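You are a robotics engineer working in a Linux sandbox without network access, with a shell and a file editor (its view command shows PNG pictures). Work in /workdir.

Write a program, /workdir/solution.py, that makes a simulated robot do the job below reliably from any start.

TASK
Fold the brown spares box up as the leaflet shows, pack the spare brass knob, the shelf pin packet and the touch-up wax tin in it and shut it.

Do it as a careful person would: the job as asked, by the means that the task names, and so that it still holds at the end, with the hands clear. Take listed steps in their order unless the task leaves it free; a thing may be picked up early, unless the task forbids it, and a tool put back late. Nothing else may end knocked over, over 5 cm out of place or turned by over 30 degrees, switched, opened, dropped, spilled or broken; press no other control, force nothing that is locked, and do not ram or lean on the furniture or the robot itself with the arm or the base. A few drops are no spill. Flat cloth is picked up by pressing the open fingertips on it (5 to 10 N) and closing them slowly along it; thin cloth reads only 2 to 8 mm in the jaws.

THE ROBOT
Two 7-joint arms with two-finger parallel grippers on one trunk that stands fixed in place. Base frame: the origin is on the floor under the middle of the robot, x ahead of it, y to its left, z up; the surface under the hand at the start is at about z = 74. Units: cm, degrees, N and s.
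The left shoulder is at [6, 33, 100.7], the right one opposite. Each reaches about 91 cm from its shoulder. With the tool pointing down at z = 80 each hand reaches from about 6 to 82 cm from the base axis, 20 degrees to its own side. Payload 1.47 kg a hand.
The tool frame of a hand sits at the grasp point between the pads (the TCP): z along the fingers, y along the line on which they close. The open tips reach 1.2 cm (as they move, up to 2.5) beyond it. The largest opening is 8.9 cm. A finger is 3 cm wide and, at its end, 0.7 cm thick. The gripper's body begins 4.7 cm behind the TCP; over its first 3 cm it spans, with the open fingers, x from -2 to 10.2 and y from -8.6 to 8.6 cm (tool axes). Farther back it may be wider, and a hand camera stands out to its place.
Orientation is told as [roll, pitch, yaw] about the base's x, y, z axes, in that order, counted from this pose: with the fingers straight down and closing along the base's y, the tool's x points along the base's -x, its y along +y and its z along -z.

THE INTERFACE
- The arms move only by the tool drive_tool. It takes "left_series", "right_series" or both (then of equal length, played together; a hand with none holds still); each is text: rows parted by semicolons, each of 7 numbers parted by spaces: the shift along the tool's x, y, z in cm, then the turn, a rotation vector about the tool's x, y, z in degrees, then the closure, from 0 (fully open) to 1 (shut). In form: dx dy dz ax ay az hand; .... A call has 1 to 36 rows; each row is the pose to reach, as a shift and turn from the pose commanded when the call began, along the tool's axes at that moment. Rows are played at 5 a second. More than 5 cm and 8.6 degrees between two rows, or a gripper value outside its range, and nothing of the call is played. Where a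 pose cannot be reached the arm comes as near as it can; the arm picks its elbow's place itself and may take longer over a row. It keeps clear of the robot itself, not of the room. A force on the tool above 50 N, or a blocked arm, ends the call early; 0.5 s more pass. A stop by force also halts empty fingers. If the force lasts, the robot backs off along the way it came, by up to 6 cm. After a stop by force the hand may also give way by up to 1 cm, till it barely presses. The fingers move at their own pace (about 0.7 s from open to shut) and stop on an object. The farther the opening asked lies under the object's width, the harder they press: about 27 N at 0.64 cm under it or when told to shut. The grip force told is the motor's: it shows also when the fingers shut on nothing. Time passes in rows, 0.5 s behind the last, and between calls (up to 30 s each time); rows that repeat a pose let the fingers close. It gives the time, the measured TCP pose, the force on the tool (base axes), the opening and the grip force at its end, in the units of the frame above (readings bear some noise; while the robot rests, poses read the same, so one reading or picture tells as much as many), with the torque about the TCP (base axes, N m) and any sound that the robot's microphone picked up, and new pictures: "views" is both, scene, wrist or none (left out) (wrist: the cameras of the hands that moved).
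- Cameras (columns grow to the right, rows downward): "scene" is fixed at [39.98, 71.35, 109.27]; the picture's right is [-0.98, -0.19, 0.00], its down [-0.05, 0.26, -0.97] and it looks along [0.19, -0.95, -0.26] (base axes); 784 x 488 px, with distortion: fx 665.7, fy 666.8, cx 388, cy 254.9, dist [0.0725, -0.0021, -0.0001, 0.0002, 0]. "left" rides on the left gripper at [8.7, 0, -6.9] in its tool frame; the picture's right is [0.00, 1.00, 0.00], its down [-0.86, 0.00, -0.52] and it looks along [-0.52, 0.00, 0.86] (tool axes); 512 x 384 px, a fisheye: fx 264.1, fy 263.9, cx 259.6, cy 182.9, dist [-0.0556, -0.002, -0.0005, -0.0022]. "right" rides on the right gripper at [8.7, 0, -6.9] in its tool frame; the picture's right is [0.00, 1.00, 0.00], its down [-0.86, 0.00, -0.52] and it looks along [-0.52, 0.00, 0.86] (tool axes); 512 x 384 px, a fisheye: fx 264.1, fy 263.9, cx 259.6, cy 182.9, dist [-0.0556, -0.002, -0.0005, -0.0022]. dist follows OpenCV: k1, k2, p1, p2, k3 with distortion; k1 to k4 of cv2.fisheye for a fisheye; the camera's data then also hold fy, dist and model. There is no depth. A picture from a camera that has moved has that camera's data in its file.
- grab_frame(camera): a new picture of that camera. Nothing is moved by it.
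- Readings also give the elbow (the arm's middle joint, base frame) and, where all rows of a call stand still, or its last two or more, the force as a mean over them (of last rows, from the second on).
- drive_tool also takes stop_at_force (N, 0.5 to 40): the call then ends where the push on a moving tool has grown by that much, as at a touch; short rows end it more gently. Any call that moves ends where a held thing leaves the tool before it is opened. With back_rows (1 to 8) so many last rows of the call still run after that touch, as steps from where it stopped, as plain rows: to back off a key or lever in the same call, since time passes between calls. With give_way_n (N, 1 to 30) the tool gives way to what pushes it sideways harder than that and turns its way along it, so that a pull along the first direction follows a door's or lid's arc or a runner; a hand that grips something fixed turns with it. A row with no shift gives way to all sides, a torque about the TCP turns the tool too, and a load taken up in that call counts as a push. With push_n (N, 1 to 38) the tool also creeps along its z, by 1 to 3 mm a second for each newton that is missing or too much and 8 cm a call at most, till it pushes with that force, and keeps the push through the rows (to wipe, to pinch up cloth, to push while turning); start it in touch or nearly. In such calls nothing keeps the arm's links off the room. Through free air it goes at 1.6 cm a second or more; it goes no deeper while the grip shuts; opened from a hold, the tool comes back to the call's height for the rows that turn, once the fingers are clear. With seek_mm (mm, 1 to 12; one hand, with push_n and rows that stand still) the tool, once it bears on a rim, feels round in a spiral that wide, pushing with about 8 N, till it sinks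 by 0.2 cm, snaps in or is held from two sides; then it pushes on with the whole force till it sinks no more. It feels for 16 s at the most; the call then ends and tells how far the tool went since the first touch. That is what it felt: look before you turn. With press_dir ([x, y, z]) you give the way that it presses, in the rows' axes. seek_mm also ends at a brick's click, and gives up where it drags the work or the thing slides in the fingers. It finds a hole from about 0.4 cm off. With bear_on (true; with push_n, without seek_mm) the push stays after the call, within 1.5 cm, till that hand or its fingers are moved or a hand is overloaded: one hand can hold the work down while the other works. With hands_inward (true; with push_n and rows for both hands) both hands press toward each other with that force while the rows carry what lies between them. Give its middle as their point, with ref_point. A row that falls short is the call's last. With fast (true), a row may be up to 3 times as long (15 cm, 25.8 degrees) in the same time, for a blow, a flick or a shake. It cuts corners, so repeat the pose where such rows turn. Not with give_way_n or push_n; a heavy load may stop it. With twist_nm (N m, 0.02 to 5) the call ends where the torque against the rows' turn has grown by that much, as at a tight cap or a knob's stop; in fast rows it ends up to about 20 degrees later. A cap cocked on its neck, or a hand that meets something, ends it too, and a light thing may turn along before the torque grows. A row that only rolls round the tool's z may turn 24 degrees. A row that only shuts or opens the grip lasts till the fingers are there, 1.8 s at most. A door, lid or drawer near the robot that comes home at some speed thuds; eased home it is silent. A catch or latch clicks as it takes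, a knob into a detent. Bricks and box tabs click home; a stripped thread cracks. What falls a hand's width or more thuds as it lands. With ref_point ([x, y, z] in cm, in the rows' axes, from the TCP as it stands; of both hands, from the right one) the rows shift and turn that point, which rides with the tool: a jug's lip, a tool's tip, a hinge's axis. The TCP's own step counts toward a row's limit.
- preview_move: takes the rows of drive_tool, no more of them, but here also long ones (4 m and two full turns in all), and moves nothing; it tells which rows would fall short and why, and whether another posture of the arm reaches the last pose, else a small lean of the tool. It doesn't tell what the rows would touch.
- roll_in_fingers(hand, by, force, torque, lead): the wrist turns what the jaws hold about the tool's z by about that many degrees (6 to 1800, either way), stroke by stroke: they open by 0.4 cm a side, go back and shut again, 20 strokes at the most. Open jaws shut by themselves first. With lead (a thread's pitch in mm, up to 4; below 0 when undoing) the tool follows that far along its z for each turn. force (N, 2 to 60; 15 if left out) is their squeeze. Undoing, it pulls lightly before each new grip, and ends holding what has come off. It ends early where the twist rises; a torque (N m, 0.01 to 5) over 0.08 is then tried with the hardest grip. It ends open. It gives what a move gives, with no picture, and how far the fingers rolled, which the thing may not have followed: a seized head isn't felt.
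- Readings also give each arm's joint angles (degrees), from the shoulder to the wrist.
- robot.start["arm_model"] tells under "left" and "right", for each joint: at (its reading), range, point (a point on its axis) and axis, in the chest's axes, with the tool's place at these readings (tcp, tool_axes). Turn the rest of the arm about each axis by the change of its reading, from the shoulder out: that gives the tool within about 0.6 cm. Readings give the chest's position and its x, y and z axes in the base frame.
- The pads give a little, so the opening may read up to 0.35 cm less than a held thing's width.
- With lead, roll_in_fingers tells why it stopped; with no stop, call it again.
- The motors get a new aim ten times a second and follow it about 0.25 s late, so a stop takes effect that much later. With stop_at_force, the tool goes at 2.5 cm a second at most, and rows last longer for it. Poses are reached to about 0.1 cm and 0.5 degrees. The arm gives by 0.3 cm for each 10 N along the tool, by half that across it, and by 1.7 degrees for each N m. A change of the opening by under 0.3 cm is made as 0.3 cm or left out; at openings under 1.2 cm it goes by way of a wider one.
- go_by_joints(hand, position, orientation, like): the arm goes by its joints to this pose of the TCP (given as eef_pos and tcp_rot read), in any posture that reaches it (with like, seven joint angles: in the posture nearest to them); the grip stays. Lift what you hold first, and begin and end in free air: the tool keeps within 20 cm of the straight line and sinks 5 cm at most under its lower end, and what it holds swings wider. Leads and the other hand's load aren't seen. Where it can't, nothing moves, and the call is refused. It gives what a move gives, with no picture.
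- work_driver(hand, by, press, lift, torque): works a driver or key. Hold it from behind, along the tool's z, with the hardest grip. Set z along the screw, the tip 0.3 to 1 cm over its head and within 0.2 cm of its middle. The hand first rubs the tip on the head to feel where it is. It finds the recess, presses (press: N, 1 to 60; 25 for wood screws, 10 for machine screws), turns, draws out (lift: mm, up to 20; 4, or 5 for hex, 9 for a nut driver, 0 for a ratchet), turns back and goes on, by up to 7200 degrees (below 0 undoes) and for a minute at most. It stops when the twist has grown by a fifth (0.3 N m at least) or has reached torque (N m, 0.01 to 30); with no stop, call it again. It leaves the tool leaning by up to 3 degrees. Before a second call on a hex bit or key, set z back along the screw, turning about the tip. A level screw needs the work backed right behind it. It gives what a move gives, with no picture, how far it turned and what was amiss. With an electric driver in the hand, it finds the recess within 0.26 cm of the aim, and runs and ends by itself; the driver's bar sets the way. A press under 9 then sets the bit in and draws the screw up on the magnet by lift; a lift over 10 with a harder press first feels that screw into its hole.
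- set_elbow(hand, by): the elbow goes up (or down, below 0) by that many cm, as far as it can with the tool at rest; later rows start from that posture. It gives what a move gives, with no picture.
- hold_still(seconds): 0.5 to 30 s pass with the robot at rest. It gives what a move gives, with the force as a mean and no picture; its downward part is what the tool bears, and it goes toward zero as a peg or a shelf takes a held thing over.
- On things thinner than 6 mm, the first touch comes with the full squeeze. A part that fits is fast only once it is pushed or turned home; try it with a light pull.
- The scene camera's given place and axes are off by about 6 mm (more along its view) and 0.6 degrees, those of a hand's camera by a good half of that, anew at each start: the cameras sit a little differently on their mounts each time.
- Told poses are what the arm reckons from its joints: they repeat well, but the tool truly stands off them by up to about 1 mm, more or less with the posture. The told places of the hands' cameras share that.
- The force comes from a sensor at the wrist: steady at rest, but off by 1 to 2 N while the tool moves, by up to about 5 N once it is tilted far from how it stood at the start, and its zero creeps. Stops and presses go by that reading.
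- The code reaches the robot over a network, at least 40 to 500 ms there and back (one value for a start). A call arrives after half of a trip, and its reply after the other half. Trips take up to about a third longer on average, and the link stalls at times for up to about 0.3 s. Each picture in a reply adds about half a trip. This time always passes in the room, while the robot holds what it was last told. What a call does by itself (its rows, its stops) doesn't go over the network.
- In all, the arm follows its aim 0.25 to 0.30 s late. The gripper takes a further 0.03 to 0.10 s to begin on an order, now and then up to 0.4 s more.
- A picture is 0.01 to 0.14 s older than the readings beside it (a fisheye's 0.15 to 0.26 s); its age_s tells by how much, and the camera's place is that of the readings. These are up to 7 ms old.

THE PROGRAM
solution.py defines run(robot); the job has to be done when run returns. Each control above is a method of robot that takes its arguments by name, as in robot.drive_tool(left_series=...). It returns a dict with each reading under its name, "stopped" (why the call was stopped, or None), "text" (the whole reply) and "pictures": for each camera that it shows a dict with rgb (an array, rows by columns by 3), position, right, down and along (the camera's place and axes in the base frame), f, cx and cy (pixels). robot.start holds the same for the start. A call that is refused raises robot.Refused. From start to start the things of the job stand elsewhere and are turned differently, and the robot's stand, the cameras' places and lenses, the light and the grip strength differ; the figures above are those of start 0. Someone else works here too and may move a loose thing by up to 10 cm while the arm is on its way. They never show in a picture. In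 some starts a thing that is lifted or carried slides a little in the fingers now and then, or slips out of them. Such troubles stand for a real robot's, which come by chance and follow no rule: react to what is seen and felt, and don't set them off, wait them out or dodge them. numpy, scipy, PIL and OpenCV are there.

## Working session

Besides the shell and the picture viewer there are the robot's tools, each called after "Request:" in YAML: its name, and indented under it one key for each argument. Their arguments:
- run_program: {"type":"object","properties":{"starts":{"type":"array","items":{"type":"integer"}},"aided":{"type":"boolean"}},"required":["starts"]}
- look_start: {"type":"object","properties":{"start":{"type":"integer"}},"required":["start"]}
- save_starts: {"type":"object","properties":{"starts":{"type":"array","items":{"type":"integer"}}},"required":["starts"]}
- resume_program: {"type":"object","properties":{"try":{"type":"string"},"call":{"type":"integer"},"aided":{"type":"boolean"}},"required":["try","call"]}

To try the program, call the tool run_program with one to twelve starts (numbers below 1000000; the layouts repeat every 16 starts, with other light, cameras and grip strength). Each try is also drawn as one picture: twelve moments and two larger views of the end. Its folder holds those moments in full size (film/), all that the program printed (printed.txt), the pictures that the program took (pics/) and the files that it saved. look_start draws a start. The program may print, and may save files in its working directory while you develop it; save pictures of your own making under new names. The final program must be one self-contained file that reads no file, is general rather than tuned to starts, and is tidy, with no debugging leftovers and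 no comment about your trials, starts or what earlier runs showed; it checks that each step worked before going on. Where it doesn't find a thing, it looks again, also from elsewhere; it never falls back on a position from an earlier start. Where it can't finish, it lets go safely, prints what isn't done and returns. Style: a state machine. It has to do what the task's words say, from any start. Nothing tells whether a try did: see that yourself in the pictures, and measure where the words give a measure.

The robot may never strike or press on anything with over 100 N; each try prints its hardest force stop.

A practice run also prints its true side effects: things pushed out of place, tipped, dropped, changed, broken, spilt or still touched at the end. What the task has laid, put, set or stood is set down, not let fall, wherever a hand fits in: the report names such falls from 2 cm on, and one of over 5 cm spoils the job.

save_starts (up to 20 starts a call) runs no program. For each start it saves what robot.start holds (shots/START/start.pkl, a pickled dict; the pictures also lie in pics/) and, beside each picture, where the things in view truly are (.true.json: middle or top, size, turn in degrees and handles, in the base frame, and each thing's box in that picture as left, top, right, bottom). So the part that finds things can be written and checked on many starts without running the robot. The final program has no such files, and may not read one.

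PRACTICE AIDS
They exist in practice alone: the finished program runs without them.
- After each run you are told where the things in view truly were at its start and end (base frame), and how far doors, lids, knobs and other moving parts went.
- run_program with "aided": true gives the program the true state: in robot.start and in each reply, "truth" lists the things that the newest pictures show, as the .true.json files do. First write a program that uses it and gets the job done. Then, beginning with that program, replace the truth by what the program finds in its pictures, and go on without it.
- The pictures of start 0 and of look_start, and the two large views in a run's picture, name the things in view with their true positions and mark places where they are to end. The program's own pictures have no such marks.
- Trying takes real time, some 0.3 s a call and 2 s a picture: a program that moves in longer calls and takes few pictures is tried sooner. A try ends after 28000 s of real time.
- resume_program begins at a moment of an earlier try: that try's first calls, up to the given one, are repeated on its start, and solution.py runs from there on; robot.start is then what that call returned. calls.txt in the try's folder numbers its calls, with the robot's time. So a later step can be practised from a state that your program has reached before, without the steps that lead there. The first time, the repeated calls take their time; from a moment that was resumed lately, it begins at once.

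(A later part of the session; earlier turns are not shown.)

```bash
cd /workdir && ls && wc -l src/*.py && cat dev/faults.py && cat src/2_arms.py
```

```text
dev
mk.py
pics
runs
shots
solution.py
src
start0
v
  110 src/1_head.py
  139 src/2_arms.py
  104 src/3_box.py
  265 src/4a_fit.py
  111 src/4b_eyes.py
  944 src/5_job.py
 1673 total

# ---- fault injection (development only)
CENTRES={0: [60.2, -16.4], 1: [45.5, -24.7], 2: [63.5, -9.5], 3: [57.3, -7.0], 4: [59.5, -12.4], 5: [53.1, 1.3], 6: [65.0, -4.3], 7: [64.2, -5.4], 8: [48.3, -14.8], 9: [64.3, -5.3], 10: [48.2, -5.3], 11: [52.0, -18.9], 12: [49.3, -12.8], 13: [54.3, -2.6], 14: [62.2, -2.1], 15: [58.6, -8.9]}
K,P,T=SPARES
PLAN={ # layout: (muted state, nth will_bend), (spare, where it is dropped), (state, offset)
 2:(None,(T,-7.6),None),
 3:(('raise_front',1),None,None),
 4:(None,None,('midroll',)),
 5:(None,None,('rolled',)),
 6:(None,None,('noholder',)),
}
F={'plan':None,'mute':False,'last':{},'count':Counter(),'dropped':False,'shifted':False,'name':None}
def plan():
    if F['plan'] is None:
        k=min(CENTRES,key=lambda k:np.hypot(CENTRES[k][0]-TR.box.x,CENTRES[k][1]-TR.box.y)); F['plan']=PLAN.get(k,(None,)*3); _out('FAULTS',k,str(F['plan']))
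    return F['plan']
_will,_see,_drive,_press,_work,_pick,_survey=Job.will_bend,Job.see,Arms.drive,Arms.press,Job.work,Job.pick,Job.survey
def survey(self):
    r=_survey(self); plan(); return r
def will_bend(self,*a):
    _will(self,*a); F['count'][STATE[0]]+=1
    if plan()[0]==(STATE[0],F['count'][STATE[0]]): F['mute']=True; _out('FAULT: muted')
def drive(self,ways,**k):
    if not F['mute']: return _drive(self,ways,**k)
    for h,w in ways.items(): F['last'][h]=w if isinstance(w,Pose) else w[-1]
def press(self,*a,**k):
    if not F['mute']: return _press(self,*a,**k)
def see(self,*a,**k):
    if F['mute']:
        F['mute']=False
        self.arms.travel({h:w for h,w in F['last'].items() if STATE[0]!='close_wings' or h=='left'})
    _see(self,*a,**k)
    o=plan()[2]
    if o and o[0]==STATE[0] and not F['shifted']:
        F['shifted']=True; self.box=Frame(*self.box.to_base([*o[1][:2],0])[:2],self.box.yaw+o[1][2]); _out('FAULT: shifted',self.box)
def pick(self,name):
    F['name']=name; return _pick(self,name)
def work(self,hand,way,**k):
    d=plan()[1]
    if k.get('carrying') and d and d[0]==F['name'] and not F['dropped'] and (d[1]=='lift')==isinstance(way,Pose):
        rows=self.arms.rows(hand,way,0.5,8)
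        n=len(rows) if d[1]=='lift' else next((i+1 for i,r in enumerate(rows) if self.box.from_base(r.p)[1]>d[1]),None)
        if n:
            F['dropped']=True; _work(self,hand,rows[:n][::-4][::-1],**k); g=self.arms.measured(hand).gap
            _work(self,hand,[self.arms.shifted(hand,0*Z,x) for x in [g+1]*4+[0.4]*4])
            _out('FAULT: dropped',d[0],self.tip(hand)); raise Setback('a move was stopped: the held thing left the tool')
    return _work(self,hand,way,**k)
Job.will_bend,Job.see,Arms.drive,Arms.press,Job.work,Job.pick,Job.survey=will_bend,see,drive,press,work,pick,survey
_lift=Job.lift_edge
def lift_edge(self,*a):
    if not F['mute']: _lift(self,*a)
Job.lift_edge=lift_edge

_log0=Job.log
def _log1(self,*a,**k):
    _log0(self,*a,**k)
    o=F['plan'] and F['plan'][2]
    if o and not F['shifted']:
        if (o[0],a[0]) in (('midroll','roll'),('rolled','rolled')):
            F['shifted']=True; _out('FAULT: let go'); raise Setback('injected')
        if (o[0],a[0])==('noholder','ears'):
            F['shifted']=True; _out('FAULT: weak holder'); self.push('right',-Z,3,rows=10,bear_on=True)
Job.log=_log1

# ---------------------------------------------------------------- the arms

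class Arms:
    """Turns lists of poses into drive_tool rows, and keeps track of what was commanded."""

    LOWEST_YAW = {'left': -45, 'right': -315}       # each wrist turns one round from here
    GIVE = np.array([0.018, 0.018, 0.035])          # cm per N along the tool's axes
    GAPS, CLOSURES = (0, 0.8, 2.21, 4.4, 6.69, OPEN), (1, 0.9, 0.75, 0.5, 0.25, 0)

    def __init__(self, robot):
        self.robot = robot
        self.reply = robot.start
        self.aim = {hand: self.measured(hand) for hand in HANDS}
        self.zero = {hand: np.zeros(3) for hand in HANDS}
        self.clicks = 0

    def measured(self, hand):
        R = Rotation.from_euler('xyz', self.reply[hand + '_tcp_rot'], degrees=True).as_matrix()
        return Pose(np.array(self.reply[hand + '_eef_pos']), R @ TOOL_DOWN,
                    self.reply[hand + '_finger_gap'])

    def force(self, hand):
        return np.array(self.reply[hand + '_ft_force']) - self.zero[hand]

    def tip(self, hand, finger=0, dx=0):
        p, R, gap = self.measured(hand)
        return p + R @ [dx, finger * gap / 2, tip_length(gap)]

    def shifted(self, hand, by, gap=None):
        p, R, held = self.aim[hand]
        return Pose(p + by, R, held if gap is None else gap)

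    def swing_and_yaw(self, hand, R):
        """Splits an attitude into the tool's tilt and its yaw within the wrist's range."""
        axis = np.cross(-Z, R[:, 2])
        size = np.linalg.norm(axis)
        swing = axis / max(size, 1e-9) * np.arctan2(size, -R[2, 2])
        flat = Rotation.from_rotvec(-swing).as_matrix() @ R @ TOOL_DOWN
        yaw, low = np.degrees(np.arctan2(flat[1, 0], flat[0, 0])), self.LOWEST_YAW[hand]
        return np.array([*np.degrees(swing[:2]), (yaw - low) % 360 + low])

    def rows(self, hand, way, step, turn_step):
        """Fills in the poses between those of a way."""
        def attitude_of(a):
            swing = Rotation.from_rotvec([a[0], a[1], 0], degrees=True).as_matrix()
            return swing @ turn(Z, a[2]) @ TOOL_DOWN

        rows, last = [], self.aim[hand]
        for pose in [way] if isinstance(way, Pose) else way:
            a, b = self.swing_and_yaw(hand, last.R), self.swing_and_yaw(hand, pose.R)
            spin = np.linalg.norm((b - a)[:2]) + abs((b - a)[2])
            n = int(max(1, np.ceil(np.linalg.norm(pose.p - last.p) / step), np.ceil(spin / turn_step)))
            rows += [Pose(last.p + t * (pose.p - last.p), attitude_of(a + t * (b - a)),
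                          last.gap + t * (pose.gap - last.gap)) for t in np.arange(1, n + 1) / n]
            last = pose
        return rows

    def series(self, hand, rows):
        p0, R0, _ = self.aim[hand]
        numbers = ([*R0.T @ (p - p0), *Rotation.from_matrix(R0.T @ R).as_rotvec(degrees=True),
                    np.interp(gap, self.GAPS, self.CLOSURES)] for p, R, gap in rows)
        return ';'.join(' '.join(f'{v:.4f}' for v in row) for row in numbers)

    def take(self, reply):
        self.reply = reply
        self.clicks += reply['text'].count('click')

    def drive(self, ways, step=3.5, turn_step=8.0, carrying=False, **options):
        """Plays a way (a pose or a list of poses) for each hand named; tells why it was stopped.
        Card that slides off a finger stops a call like a lost load, and then the way goes on."""
        ways = {hand: self.rows(hand, way, step, turn_step) for hand, way in ways.items()}
        count = max(map(len, ways.values()))
        ways = {hand: rows + rows[-1:] * (count - len(rows)) for hand, rows in ways.items()}
        first = 0
        while first < count:
            end = min(count, first + 36)
            while any(angle_between(self.aim[hand].R, pose.R) > 165
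                      for hand in ways for pose in ways[hand][first:end]):
                end -= 1
            series = {hand + '_series': self.series(hand, ways[hand][first:end]) for hand in ways}
            self.take(self.robot.drive_tool(**series, views='none', **options))
            stopped = self.reply['stopped']
            for hand in ways:
                last = ways[hand][end - 1]
                self.aim[hand] = self.measured(hand)._replace(gap=last.gap) if stopped else last
            if stopped and 'left the tool' in stopped and not carrying:
                row = re.search(r'row (\d+)', stopped)
                first = first + max(1, int(row[1]) - 1) if row else end
                rest = {hand: rows[first:] for hand, rows in ways.items()}
                return self.drive(rest, step, turn_step, **options)
            if stopped:
                return stopped
            first = end
        return None

    def work(self, ways, **options):
        """A move in touch with the card, which has to run to its end."""
        stopped = self.drive(ways, **options)
        if stopped:
            raise Setback(f'a move was stopped: {stopped}')

    def travel(self, ways, **options):
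        """A move that ends in free air, where the aim and the force's zero are taken anew."""
        self.work(ways, **options)
        for hand in ways:
            self.settle(hand)

    def settle(self, hand):
        self.aim[hand] = self.measured(hand)._replace(gap=self.aim[hand].gap)
        self.zero[hand] = np.array(self.reply[hand + '_ft_force'])

    def press(self, hand, direction, force, way=None, rows=5, **options):
        """Keeps up a push along a direction, on the spot or along a way."""
        aim = self.aim[hand]
        self.work({hand: way or [aim] * rows}, push_n=force,
                  press_dir=list(aim.R.T @ unit(direction)), **options)
        p, R, _ = self.measured(hand)
        self.aim[hand] = self.aim[hand]._replace(p=p - R @ (self.GIVE * (R.T @ self.force(hand))))

    def bear_down(self, hand, force):
        """Leaves a hand pressing straight down, without the side force that its give brings."""
        self.press(hand, -Z, 0.4 * force, bear_on=True)
        for gain in (0.068, 0.045):
            relief = self.shifted(hand, gain * self.force(hand) * [1, 1, 0])
            self.press(hand, -Z, force, [relief] * 5, bear_on=True)

    def rise(self, hand, height, gap=None):
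        lift = max(0.1, TABLE_Z + height - self.tip(hand)[2])
        self.travel({hand: self.shifted(hand, lift * Z, gap)})

    def repose(self, hand, pose, like):
        rpy = Rotation.from_matrix(pose.R @ TOOL_DOWN).as_euler('xyz', degrees=True)
        self.take(self.robot.go_by_joints(hand=hand, position=pose.p.tolist(), orientation=rpy.tolist(), like=like))
        self.settle(hand)

    def wait(self, seconds):
        self.take(self.robot.hold_still(seconds=seconds))
```

```bash
cd /workdir && cat src/5_job.py | head -420
```

```text
# ---------------------------------------------------------------- the job

SIDES = [side_name(sx) for sx in (NEAR, FAR)]
EARS = [ear_name(sx, sy) for sx in (NEAR, FAR) for sy in (FRONT, BACK)]
ROLL = ['front wall', 'wall top', 'inner wall']
WINGS = [wing_name(sx) for sx in (NEAR, FAR)]


class Job:
    """A state machine: each state does one step, checks it, and returns the next state.
    After a setback the hands let go, the box is looked at anew, and the step is tried again."""

    TRIES = 5
    FALL_BACK = {'slide_blank': 'survey', 'fold_sides': 'start_sides', 'seat_tabs': 'roll_front',
                 'lock_front': 'roll_front', 'free_wall_top': 'roll_front', 'tuck_flap': 'close_wings'}
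    POSTURE = [-10, 35, 35, 110, -10, 50, -140]     # elbow over the arm, clear of the joints' ends
    REACH = 62

    def __init__(self, robot):
        self.robot = robot
        self.arms = Arms(robot)
        self.eyes = Eyes(robot)
        self.box = self.work_place = None
        self.fold = Counter()       # each panel's angle
        self.unseen = []            # panels that were bent since the last look
        self.mishaps = []           # the angles that they may have instead of the intended ones
        self.grip = None            # the hand that holds the box down, and where
        self.calibrated = self.folded = False
        self.packed = []
        self.grasps = {name: [] for name in SPARES}

    def run(self):
        state, setbacks = 'survey', Counter()
        while state:
            self.log('==', state)
            try:
                state = getattr(self, state)()
            except (Setback, self.robot.Refused) as setback:
                self.log('FAILED', state, setback)
                self.retreat()
                setbacks[state, len(self.packed)] += 1
                if setbacks[state, len(self.packed)] >= self.TRIES:
                    print(f'Gave up at the step "{state}": {setback}.', self.undone())
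                    return
                state = self.FALL_BACK.get(state, state)
        print('The box is folded, packed and shut.')

    def undone(self):
        left = [] if self.folded else ['fold the box']
        left += [f'pack the {name}' for name in SPARES if name not in self.packed] + ['shut the lid']
        return f'Not done: {", ".join(left)}.'

    def retreat(self):
        """Lets go of the card, takes both hands up and aside, and looks at the box from there."""
        arms = self.arms
        for hand in sorted(HANDS, key=lambda hand: bool(self.grip) and hand == self.grip[0]):
            p, R, gap = arms.aim[hand] = arms.measured(hand)
            with suppress(Setback, self.robot.Refused):
                if arms.tip(hand)[2] < TABLE_Z + 22:
                    gap = min(OPEN, gap + 1.5)
                    arms.travel({hand: [Pose(p, R, gap), Pose(p - 5 * R[:, 2], R, gap)]}, step=1.2)
                    arms.rise(hand, 14)
                if self.box:
                    self.park(hand, attitude(90, 20) if hand == 'left' else attitude(-90, -25), OPEN)
        self.grip = None
        if self.box:
            with suppress(Setback):
                self.see(reach=18, turns=40)

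    # ---- helpers

    def move(self, hand, way, **options):
        self.arms.travel({hand: way}, **options)

    def work(self, hand, way, **options):
        self.arms.work({hand: way}, **options)

    def push(self, hand, direction, force, way=None, **options):
        self.arms.press(hand, self.box.axes @ direction, force, way, **options)

    def tip(self, hand, finger=0, dx=0):
        return self.box.from_base(self.arms.tip(hand, finger, dx))

    def force(self, hand):
        return self.arms.force(hand) @ self.box.axes

    def know(self, angles):
        """Notes angles that need no measuring."""
        self.fold, self.unseen, self.mishaps = Counter({**self.fold, **angles}), [], []

    def will_bend(self, angles, *mishaps):
        """Notes at what angles panels should come to rest; the next look measures them."""
        self.know(angles)
        self.unseen, self.mishaps = list(angles), mishaps

    def see(self, *panels, also=(), **extent):
        """Finds the box anew, with the angles of these panels and of those that were bent."""
        pictures = [*also, *(self.eyes.view(hand) for hand in HANDS)]
        panels = [name for name in PANELS if name in panels or name in self.unseen]
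        guesses = [Counter({**self.fold, **angles}) for angles in ({}, *self.mishaps)]
        self.box, fold = self.eyes.find_box(pictures, self.box, guesses, panels, **extent)
        self.know(fold)
        self.log('see', panels)

    def expect(self, panel, low, high=180):
        if not low <= self.fold[panel] <= high:
            raise Setback(f'the {panel} stands at {self.fold[panel]:.0f} degrees')

    def hold(self, hand, y, R, gap=0):
        """One hand keeps the box down on the table."""
        if self.grip == (hand, y):
            return
        self.let_go()
        tilt = np.hypot(R[2, 0], R[2, 1])
        self.move(hand, self.box.pose([0, y, 12], R, gap))
        self.move(hand, self.box.pose([0, y, CARD + 0.5 + tilt * (FINGER_HALF if gap else SHUT_HALF)], R, gap), step=2)
        self.arms.bear_down(hand, 25)
        self.grip = (hand, y)

    def let_go(self):
        if self.grip:
            hand, self.grip = self.grip[0], None
            self.work(hand, self.arms.shifted(hand, 2 * Z), step=0.7)
            self.arms.rise(hand, 13)
            self.park(hand)

    def park(self, hand, R=None, gap=None):
        """Takes a hand up and out to its own end of the box."""
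        aim = self.arms.aim[hand]
        spot = [0, -20, 15] if hand == 'left' else [0, 24, 26 if self.fold['back wall'] > 20 else 15]
        way = [self.box.pose(spot, self.box.axes.T @ aim.R, aim.gap)]
        if R is not None:
            way.append(self.box.pose(spot, R, aim.gap if gap is None else gap))
        self.move(hand, way)

    # ---- finding the blank and bringing it within reach of both hands

    def survey(self):
        """Looks over the table, from other places too if the blank does not show."""
        for x, y, z, least in ((41, 22, 28, 0.73), (48, 14, 34, 0.69), (36, 28, 36, 0.64)):
            for hand, sign in (('left', 1), ('right', -1)):
                self.move(hand, Pose(np.array([x, sign * y, TABLE_Z + z]), TOOL_DOWN, OPEN))
                self.arms.repose(hand, self.arms.aim[hand], self.POSTURE)
            pictures = [self.eyes.view(hand) for hand in HANDS]
            with suppress(Setback):
                self.box, _ = self.eyes.find_box(pictures, Frame(56, -10, 180), [self.fold], (), 24, 70, least)
                break
        else:
            raise Setback('the blank was not found')
        self.eyes.map_table(pictures, self.box)
        self.eyes.find_spares(pictures[0])
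        self.work_place = self.choose_work_place()
        self.log('plan', self.eyes.table_edge, self.work_place, self.eyes.dish, self.eyes.spares)
        return 'slide_blank'

    def choose_work_place(self):
        """A place on the table that both arms reach well, with room for the hands around it."""
        edge = self.eyes.table_edge
        best_x = max(46, min(51, edge + 19))

        def place(x, y):
            return Frame(x, y, 180 + np.interp(x, [47, 56], [8, 0]) * np.interp(y, [-20, -6], [0, 1]))

        def cost(frame):
            room = min(clearance(self.eyes.obstacles, frame, (-half, half), ys)
                       for half, ys in ((5, (-23.5, 33)), (15, (-19.5, 26))))
            return 3 * max(0, -room) + abs(frame.x - best_x) - 0.3 * frame.y

        return min((place(x, y) for x in max(46, edge + 9) + np.arange(12) for y in range(-26, -5)), key=cost)

    def off_place(self):
        goal = self.work_place
        return np.hypot(self.box.x - goal.x, self.box.y - goal.y) + abs(self.box.yaw - goal.yaw) / 3

    def slide_blank(self):
        """Takes the flat blank between both hands by its ends and slides it to the work place."""
        def room(end):
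            return min(2, clearance(self.eyes.obstacles, self.box, (end[0] - 0.6, end[0] + 0.6), (end[1] - 4, end[1])))

        front = max(((10.4, EAR_END), (0, FRONT_EDGE), (-10.4, EAR_END)), key=room)
        ends = {'left': (*front, FRONT), 'right': (np.clip(front[0], -4, 4), FLAP_EDGE, BACK)}
        level = dict.fromkeys(HANDS, 0.08)

        def at(box, off, z=0.0):
            return {hand: box.pose([x, y + sy * off, level[hand] + z], attitude(-90 * sy), dx=FINGER_HALF)
                    for hand, (x, y, sy) in ends.items()}

        def squeeze():
            for hand in HANDS:
                level[hand] += np.clip(0.08 - self.tip(hand)[2], -0.1, 0.1) + (self.force(hand)[2] > 4) * 0.06
            self.log('slide', off, self.tip('left'), self.tip('right'), self.force('left'), self.force('right'))
            return (self.force('right')[1] - self.force('left')[1]) / 2

        self.arms.travel(at(self.box, 1, 10))
        self.see()
        self.arms.travel(at(self.box, 0.8, 0.8))
        self.arms.work(at(self.box, 0.8), step=0.3)
        off = -0.1
        for _ in range(6):
            self.arms.work(at(self.box, off), step=0.3)
            lack = 7 - squeeze()
            if lack < 1.5:
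                break
            off -= min(0.25, lack / 24)
        if lack > 4:
            raise Setback('the blank is not between the hands')
        start = np.array([self.box.x, self.box.y, self.box.yaw])
        change = np.array([self.work_place.x, self.work_place.y, self.work_place.yaw]) - start
        legs = int(np.ceil((np.hypot(*change[:2]) + 0.45 * abs(change[2])) / 6))
        for leg in range(legs):
            stations = [at(Frame(*start + t * change), off) for t in (leg + np.linspace(0, 1, 9)) / legs]
            self.arms.work({hand: [station[hand] for station in stations] for hand in HANDS})
            self.box = Frame(*start + (leg + 1) / legs * change)
            off -= np.clip((7 - squeeze()) / 24, -0.15, 0.15)
        self.arms.work(at(self.box, 0.8), step=0.3)
        self.arms.travel(at(self.box, 1, 16))
        self.see()
        if self.off_place() > 3:
            raise Setback('the blank did not follow the hands')
        return 'start_sides' if self.calibrated else 'calibrate'

    def calibrate(self):
        """Shows the flat blank to each hand's camera from several sides."""
        views = []
        for hand, sign in (('left', 1), ('right', -1)):
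            stations = (([3, 2 - 4 * sign, 17], 180, 10), ([0, 2 - 3 * sign, 11], 90, 20), ([-1, 2, 12], 30, 0))
            for tip, yaw, lean in stations:
                self.move(hand, self.box.pose(tip, attitude(sign * yaw, sign * lean), OPEN))
                views.append(self.eyes.view(hand))
            self.move(hand, self.box.pose([10 * sign, -16 * sign, 15], attitude(35 * sign, 20 * sign)))
        self.box, self.calibrated = self.eyes.calibrate(views, self.box), True
        self.log('mounts', *self.eyes.mounts.values())
        return 'start_sides'

    # ---- leaflet step 2: the side walls

    def start_sides(self):
        """Gives both side walls a first bend, so that a finger can get behind them."""
        least, most = sorted(self.fold[name] for name in SIDES)
        if most < 40 and self.off_place() > 4:
            return 'slide_blank'
        if most < 40 and least < 7:
            self.squeeze_sides()
            self.arms.travel({'left': self.box.pose([6, -18, 15], attitude(45, 20)),
                              'right': self.box.pose([-6, 18, 15], attitude(-45, -20))})
            self.see()
            for name in SIDES:
                self.expect(name, 7)
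            return 'start_sides'
        return 'fold_sides'

    def squeeze_sides(self):
        """Squeezes the blank across its side walls while lifting their edges, so that both rise."""
        sides = {'left': NEAR, 'right': FAR}
        length = SIDE_EDGE - SIDE_HINGE
        sag = {'left': 0.33, 'right': 0}        # the near hand sinks as it is pushed toward the robot
        trim = {hand: np.zeros(3) for hand in HANDS}
        level = dict.fromkeys(HANDS, SHUT_HALF * sin(25))

        def at(x, z, trimmed=False):
            return {hand: self.box.pose([sx * (x + FINGER_HALF), 0, level[hand] + z] + trimmed * trim[hand],
                                        attitude(0, 25 * sx)) for hand, sx in sides.items()}

        def lift(angle):
            self.arms.work(at(SIDE_HINGE + length * cos(angle) - 0.3, length * sin(angle), True), step=0.25)
            squeeze = (self.force('left')[0] - self.force('right')[0]) / 2
            lack = np.clip((np.interp(angle, [8, 18, 31], [26, 19, 12]) - squeeze) / 18, -0.6, 0.6)
            for hand, sx in sides.items():
                tip, up = self.tip(hand) - level[hand] * Z, self.force(hand)[2]
                trim[hand] += [-sx * lack, -0.7 * tip[1], 0.8 * (length * sin(angle) - tip[2]) + sag[hand] * lack]
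                if tip[2] < 0.05 and up > 3:
                    trim[hand][2] += (up - 3) / 30
            self.log('steer', angle, self.force('left'), self.force('right'), self.tip('left'), self.tip('right'))
            return squeeze > 3

        def span():
            return self.tip('left')[0] - self.tip('right')[0]

        self.arms.travel(at(SIDE_EDGE + 1, 9))
        self.see()
        self.arms.travel(at(SIDE_EDGE + 0.7, 0.8))
        self.arms.work(at(SIDE_EDGE + 0.7, -0.2), step=0.3)
        level.update({hand: max(0.15, self.tip(hand)[2]) for hand in HANDS})
        self.log('level', level['left'], level['right'])
        if max(level.values()) > 0.42:
            raise Setback('a finger came down on the blank')
        for _ in range(4):
            lift(0)
        flat = span()
        if not all(map(lift, (4, 8, 13, 18))):
            raise Setback('the blank slipped from between the hands')
        bending = span() < flat - 0.25
        if bending:
            self.will_bend(dict.fromkeys(SIDES, 18), dict.fromkeys(SIDES, 0))
            if all(map(lift, (24, 31, 39))):
                self.arms.wait(3)
        else:
            lift(0)
        self.arms.work(at(SIDE_EDGE + 0.6, 2.2 if bending else 0.2), step=0.35)
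        self.arms.travel(at(SIDE_EDGE + 1, 13))

    def look_from_left(self):
        self.move('left', self.box.pose([0, -6, 13], attitude(90, 20), OPEN))
        self.see()

    def fold_sides(self):
        """Bends each side wall well past upright, so that it springs back to about upright."""
        self.hold('right', 10, attitude(-30, -25))
        self.look_from_left()
        for sx in (NEAR, FAR):
            if self.fold[side_name(sx)] < 70:
                self.bend_side(sx)
                self.look_from_left()
                self.expect(side_name(sx), 70)
        return 'fold_front_ears'

    def bend_side(self, sx):
        R = attitude(90, 20)
        finger, low = finger_toward(R, sx * X), FINGER_HALF * sin(20)

        def at(x, z):
            return self.box.pose([sx * x, -3, z + low], R, OPEN, finger)

        def on_wall(a, bite=0.0):
            if a < 85:
                return at(SIDE_HINGE + length * cos(a) + 0.15 * sin(a) - bite, length * sin(a) - overlap(a))
            return at(SIDE_HINGE + 3.8 * cos(a) + 0.15 * sin(a), 0.15 + 3.8 * sin(a) - 0.15 * cos(a))

        def overlap(a):
            return np.interp(a, [30, 60], [min(1.4, length * sin(rest) - 0.1), 1.4])

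        length, rest = SIDE_EDGE - SIDE_HINGE, np.clip(self.fold[side_name(sx)], 8, 17)
        self.will_bend({side_name(sx): 81})
        self.move('left', at(SIDE_EDGE + 0.6, 7))
        self.move('left', at(SIDE_EDGE + 0.6, length * sin(rest) - overlap(rest) + 0.3), step=2)
        self.work('left', [on_wall(rest + a, bite) for a, bite in ((0, 0), (0, 0.35), (8, 0.35), (16, 0.2))], step=0.3)
        self.work('left', [on_wall(a) for a in np.linspace(rest + 24, 132, 12)], step=1)
        self.push('left', [-0.35 * sx, 0, -0.94], 10, rows=25)
        self.log('side', self.force('left'), self.tip('left', finger))
        self.move('left', [on_wall(a) for a in np.linspace(132, 65, 6)] + [at(11, 7)], step=1.5)

    # ---- leaflet step 3: the four ears

    def fold_front_ears(self):
        if self.grip is None:
            self.hold('right', 10, attitude(-30, -25))
            self.look_from_left()
        self.fold_ears('left', FRONT, attitude(90, 20), self.look_from_left)
        self.park('left', attitude(180, 25), 0)
        return 'fold_back_ears'

    def look_from_right(self):
        self.move('right', self.box.pose([0, 9, 13], attitude(-90, -20), OPEN))
        self.see()

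    def fold_back_ears(self):
        self.hold('left', -10, attitude(180, 25))
        self.look_from_right()
        self.fold_ears('right', BACK, attitude(-90, -20), self.look_from_right)
        self.park('right', attitude(180, -22), 0)
        return 'raise_front'

    def fold_ears(self, hand, sy, R, look):
        for sx in (NEAR, FAR):
            name = ear_name(sx, sy)
            if self.fold[name] < 76:
                self.will_bend({name: 87})
                self.bend_ear(hand, sx, sy, R)
                look()
                self.expect(name, 76, 110)

    def bend_ear(self, hand, sx, sy, R):
        """One finger sweeps the ear round, then the jaws pinch it toward its side wall."""
        inner = finger_toward(R, -sx * X)
        reach, most = (4.0, 148) if sy == FRONT else (3.7, 153)

        def at(x, y, z, gap, finger=inner):
            return self.box.pose([sx * x, sy * y, z], R, gap, finger)

        def on_ear(a):
            x = SIDE_HINGE + 0.05 - reach * sin(a) + 0.15 * cos(a) + np.interp(a, [60, 90], [1.2, 0])
            outer = np.interp(a, [60, 105, 120], [14, 10.5, 8.4])
            return at(x, EAR_HINGE + reach * cos(a) + 0.15 * sin(a) + FINGER_HALF, 2, min(OPEN, outer - x))

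        beside = EAR_HINGE + reach + FINGER_HALF
        self.move(hand, at(12, beside, 7.5, 2.5))
        self.move(hand, at(12, beside, 2, 2.5), step=2)
        self.work(hand, [on_ear(a) for a in [*np.linspace(0, 105, 9), *np.linspace(108, most, 9)]], step=1)
        self.arms.wait(5)
        y = EAR_HINGE + reach * cos(most) + FINGER_HALF + 0.1
        self.move(hand, [at(8.2, y, 2, 7.5, -inner), at(8.2, y, 4, 7.5, -inner), at(9.6, y, 7.5, OPEN, -inner)], step=1)

    # ---- leaflet steps 4 and 5: the front wall, rolled over the ears and locked

    def edge_pose(self, sy, y, z, lean, spin=0, nod=0):
        """The fingers' narrow faces against the blank's front or back end."""
        return self.box.pose([0, y, z], attitude((spin - 90) * sy, -lean * sy, nod), 2.4, dx=FINGER_HALF)

    def lift_edge(self, hand, sy, hinge, edge, height, force):
        """Gets under a cut edge that lies on the table: one finger lifts it by friction, the other
        stays low, takes it over, and leans back into a ramp. A raised edge needs only the ramp."""
        length, half = abs(edge - hinge), 1.2 + SHUT_HALF

        def at(z, above, lean, spin, nod):
            out = np.sqrt(length ** 2 - (z + above * cos(lean)) ** 2) + half * abs(sin(spin)) - above * sin(lean)
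            return self.edge_pose(sy, hinge + sy * out, level + z, lean, spin, nod)

        if height > 2.8:
            self.move(hand, [self.edge_pose(sy, edge + sy, z, 40) for z in (height + 6, 2.3)])
            return
        self.move(hand, self.edge_pose(sy, edge + sy, 10, 0, 5))
        self.move(hand, self.edge_pose(sy, edge + sy, 0.6, 0, 5))
        self.work(hand, self.edge_pose(sy, edge + sy, -0.2, 0, 5), step=0.3)
        level = self.tip(hand)[2]
        stations = [(0, 0, 0, 5, 0), (0.5, 0.4, 0, 5, 15), (0.5, 0.4, 0, -5, 15),
                    (0.6, 0.8, 8, -5, 0), (2.1, 0.8, 38, 0, 0)]
        self.work(hand, [self.edge_pose(sy, edge + sy, level, 0, 5), at(*stations[0])], step=0.3)
        self.push(hand, -sy * Y, force)
        for first, last in zip(stations, stations[1:]):
```

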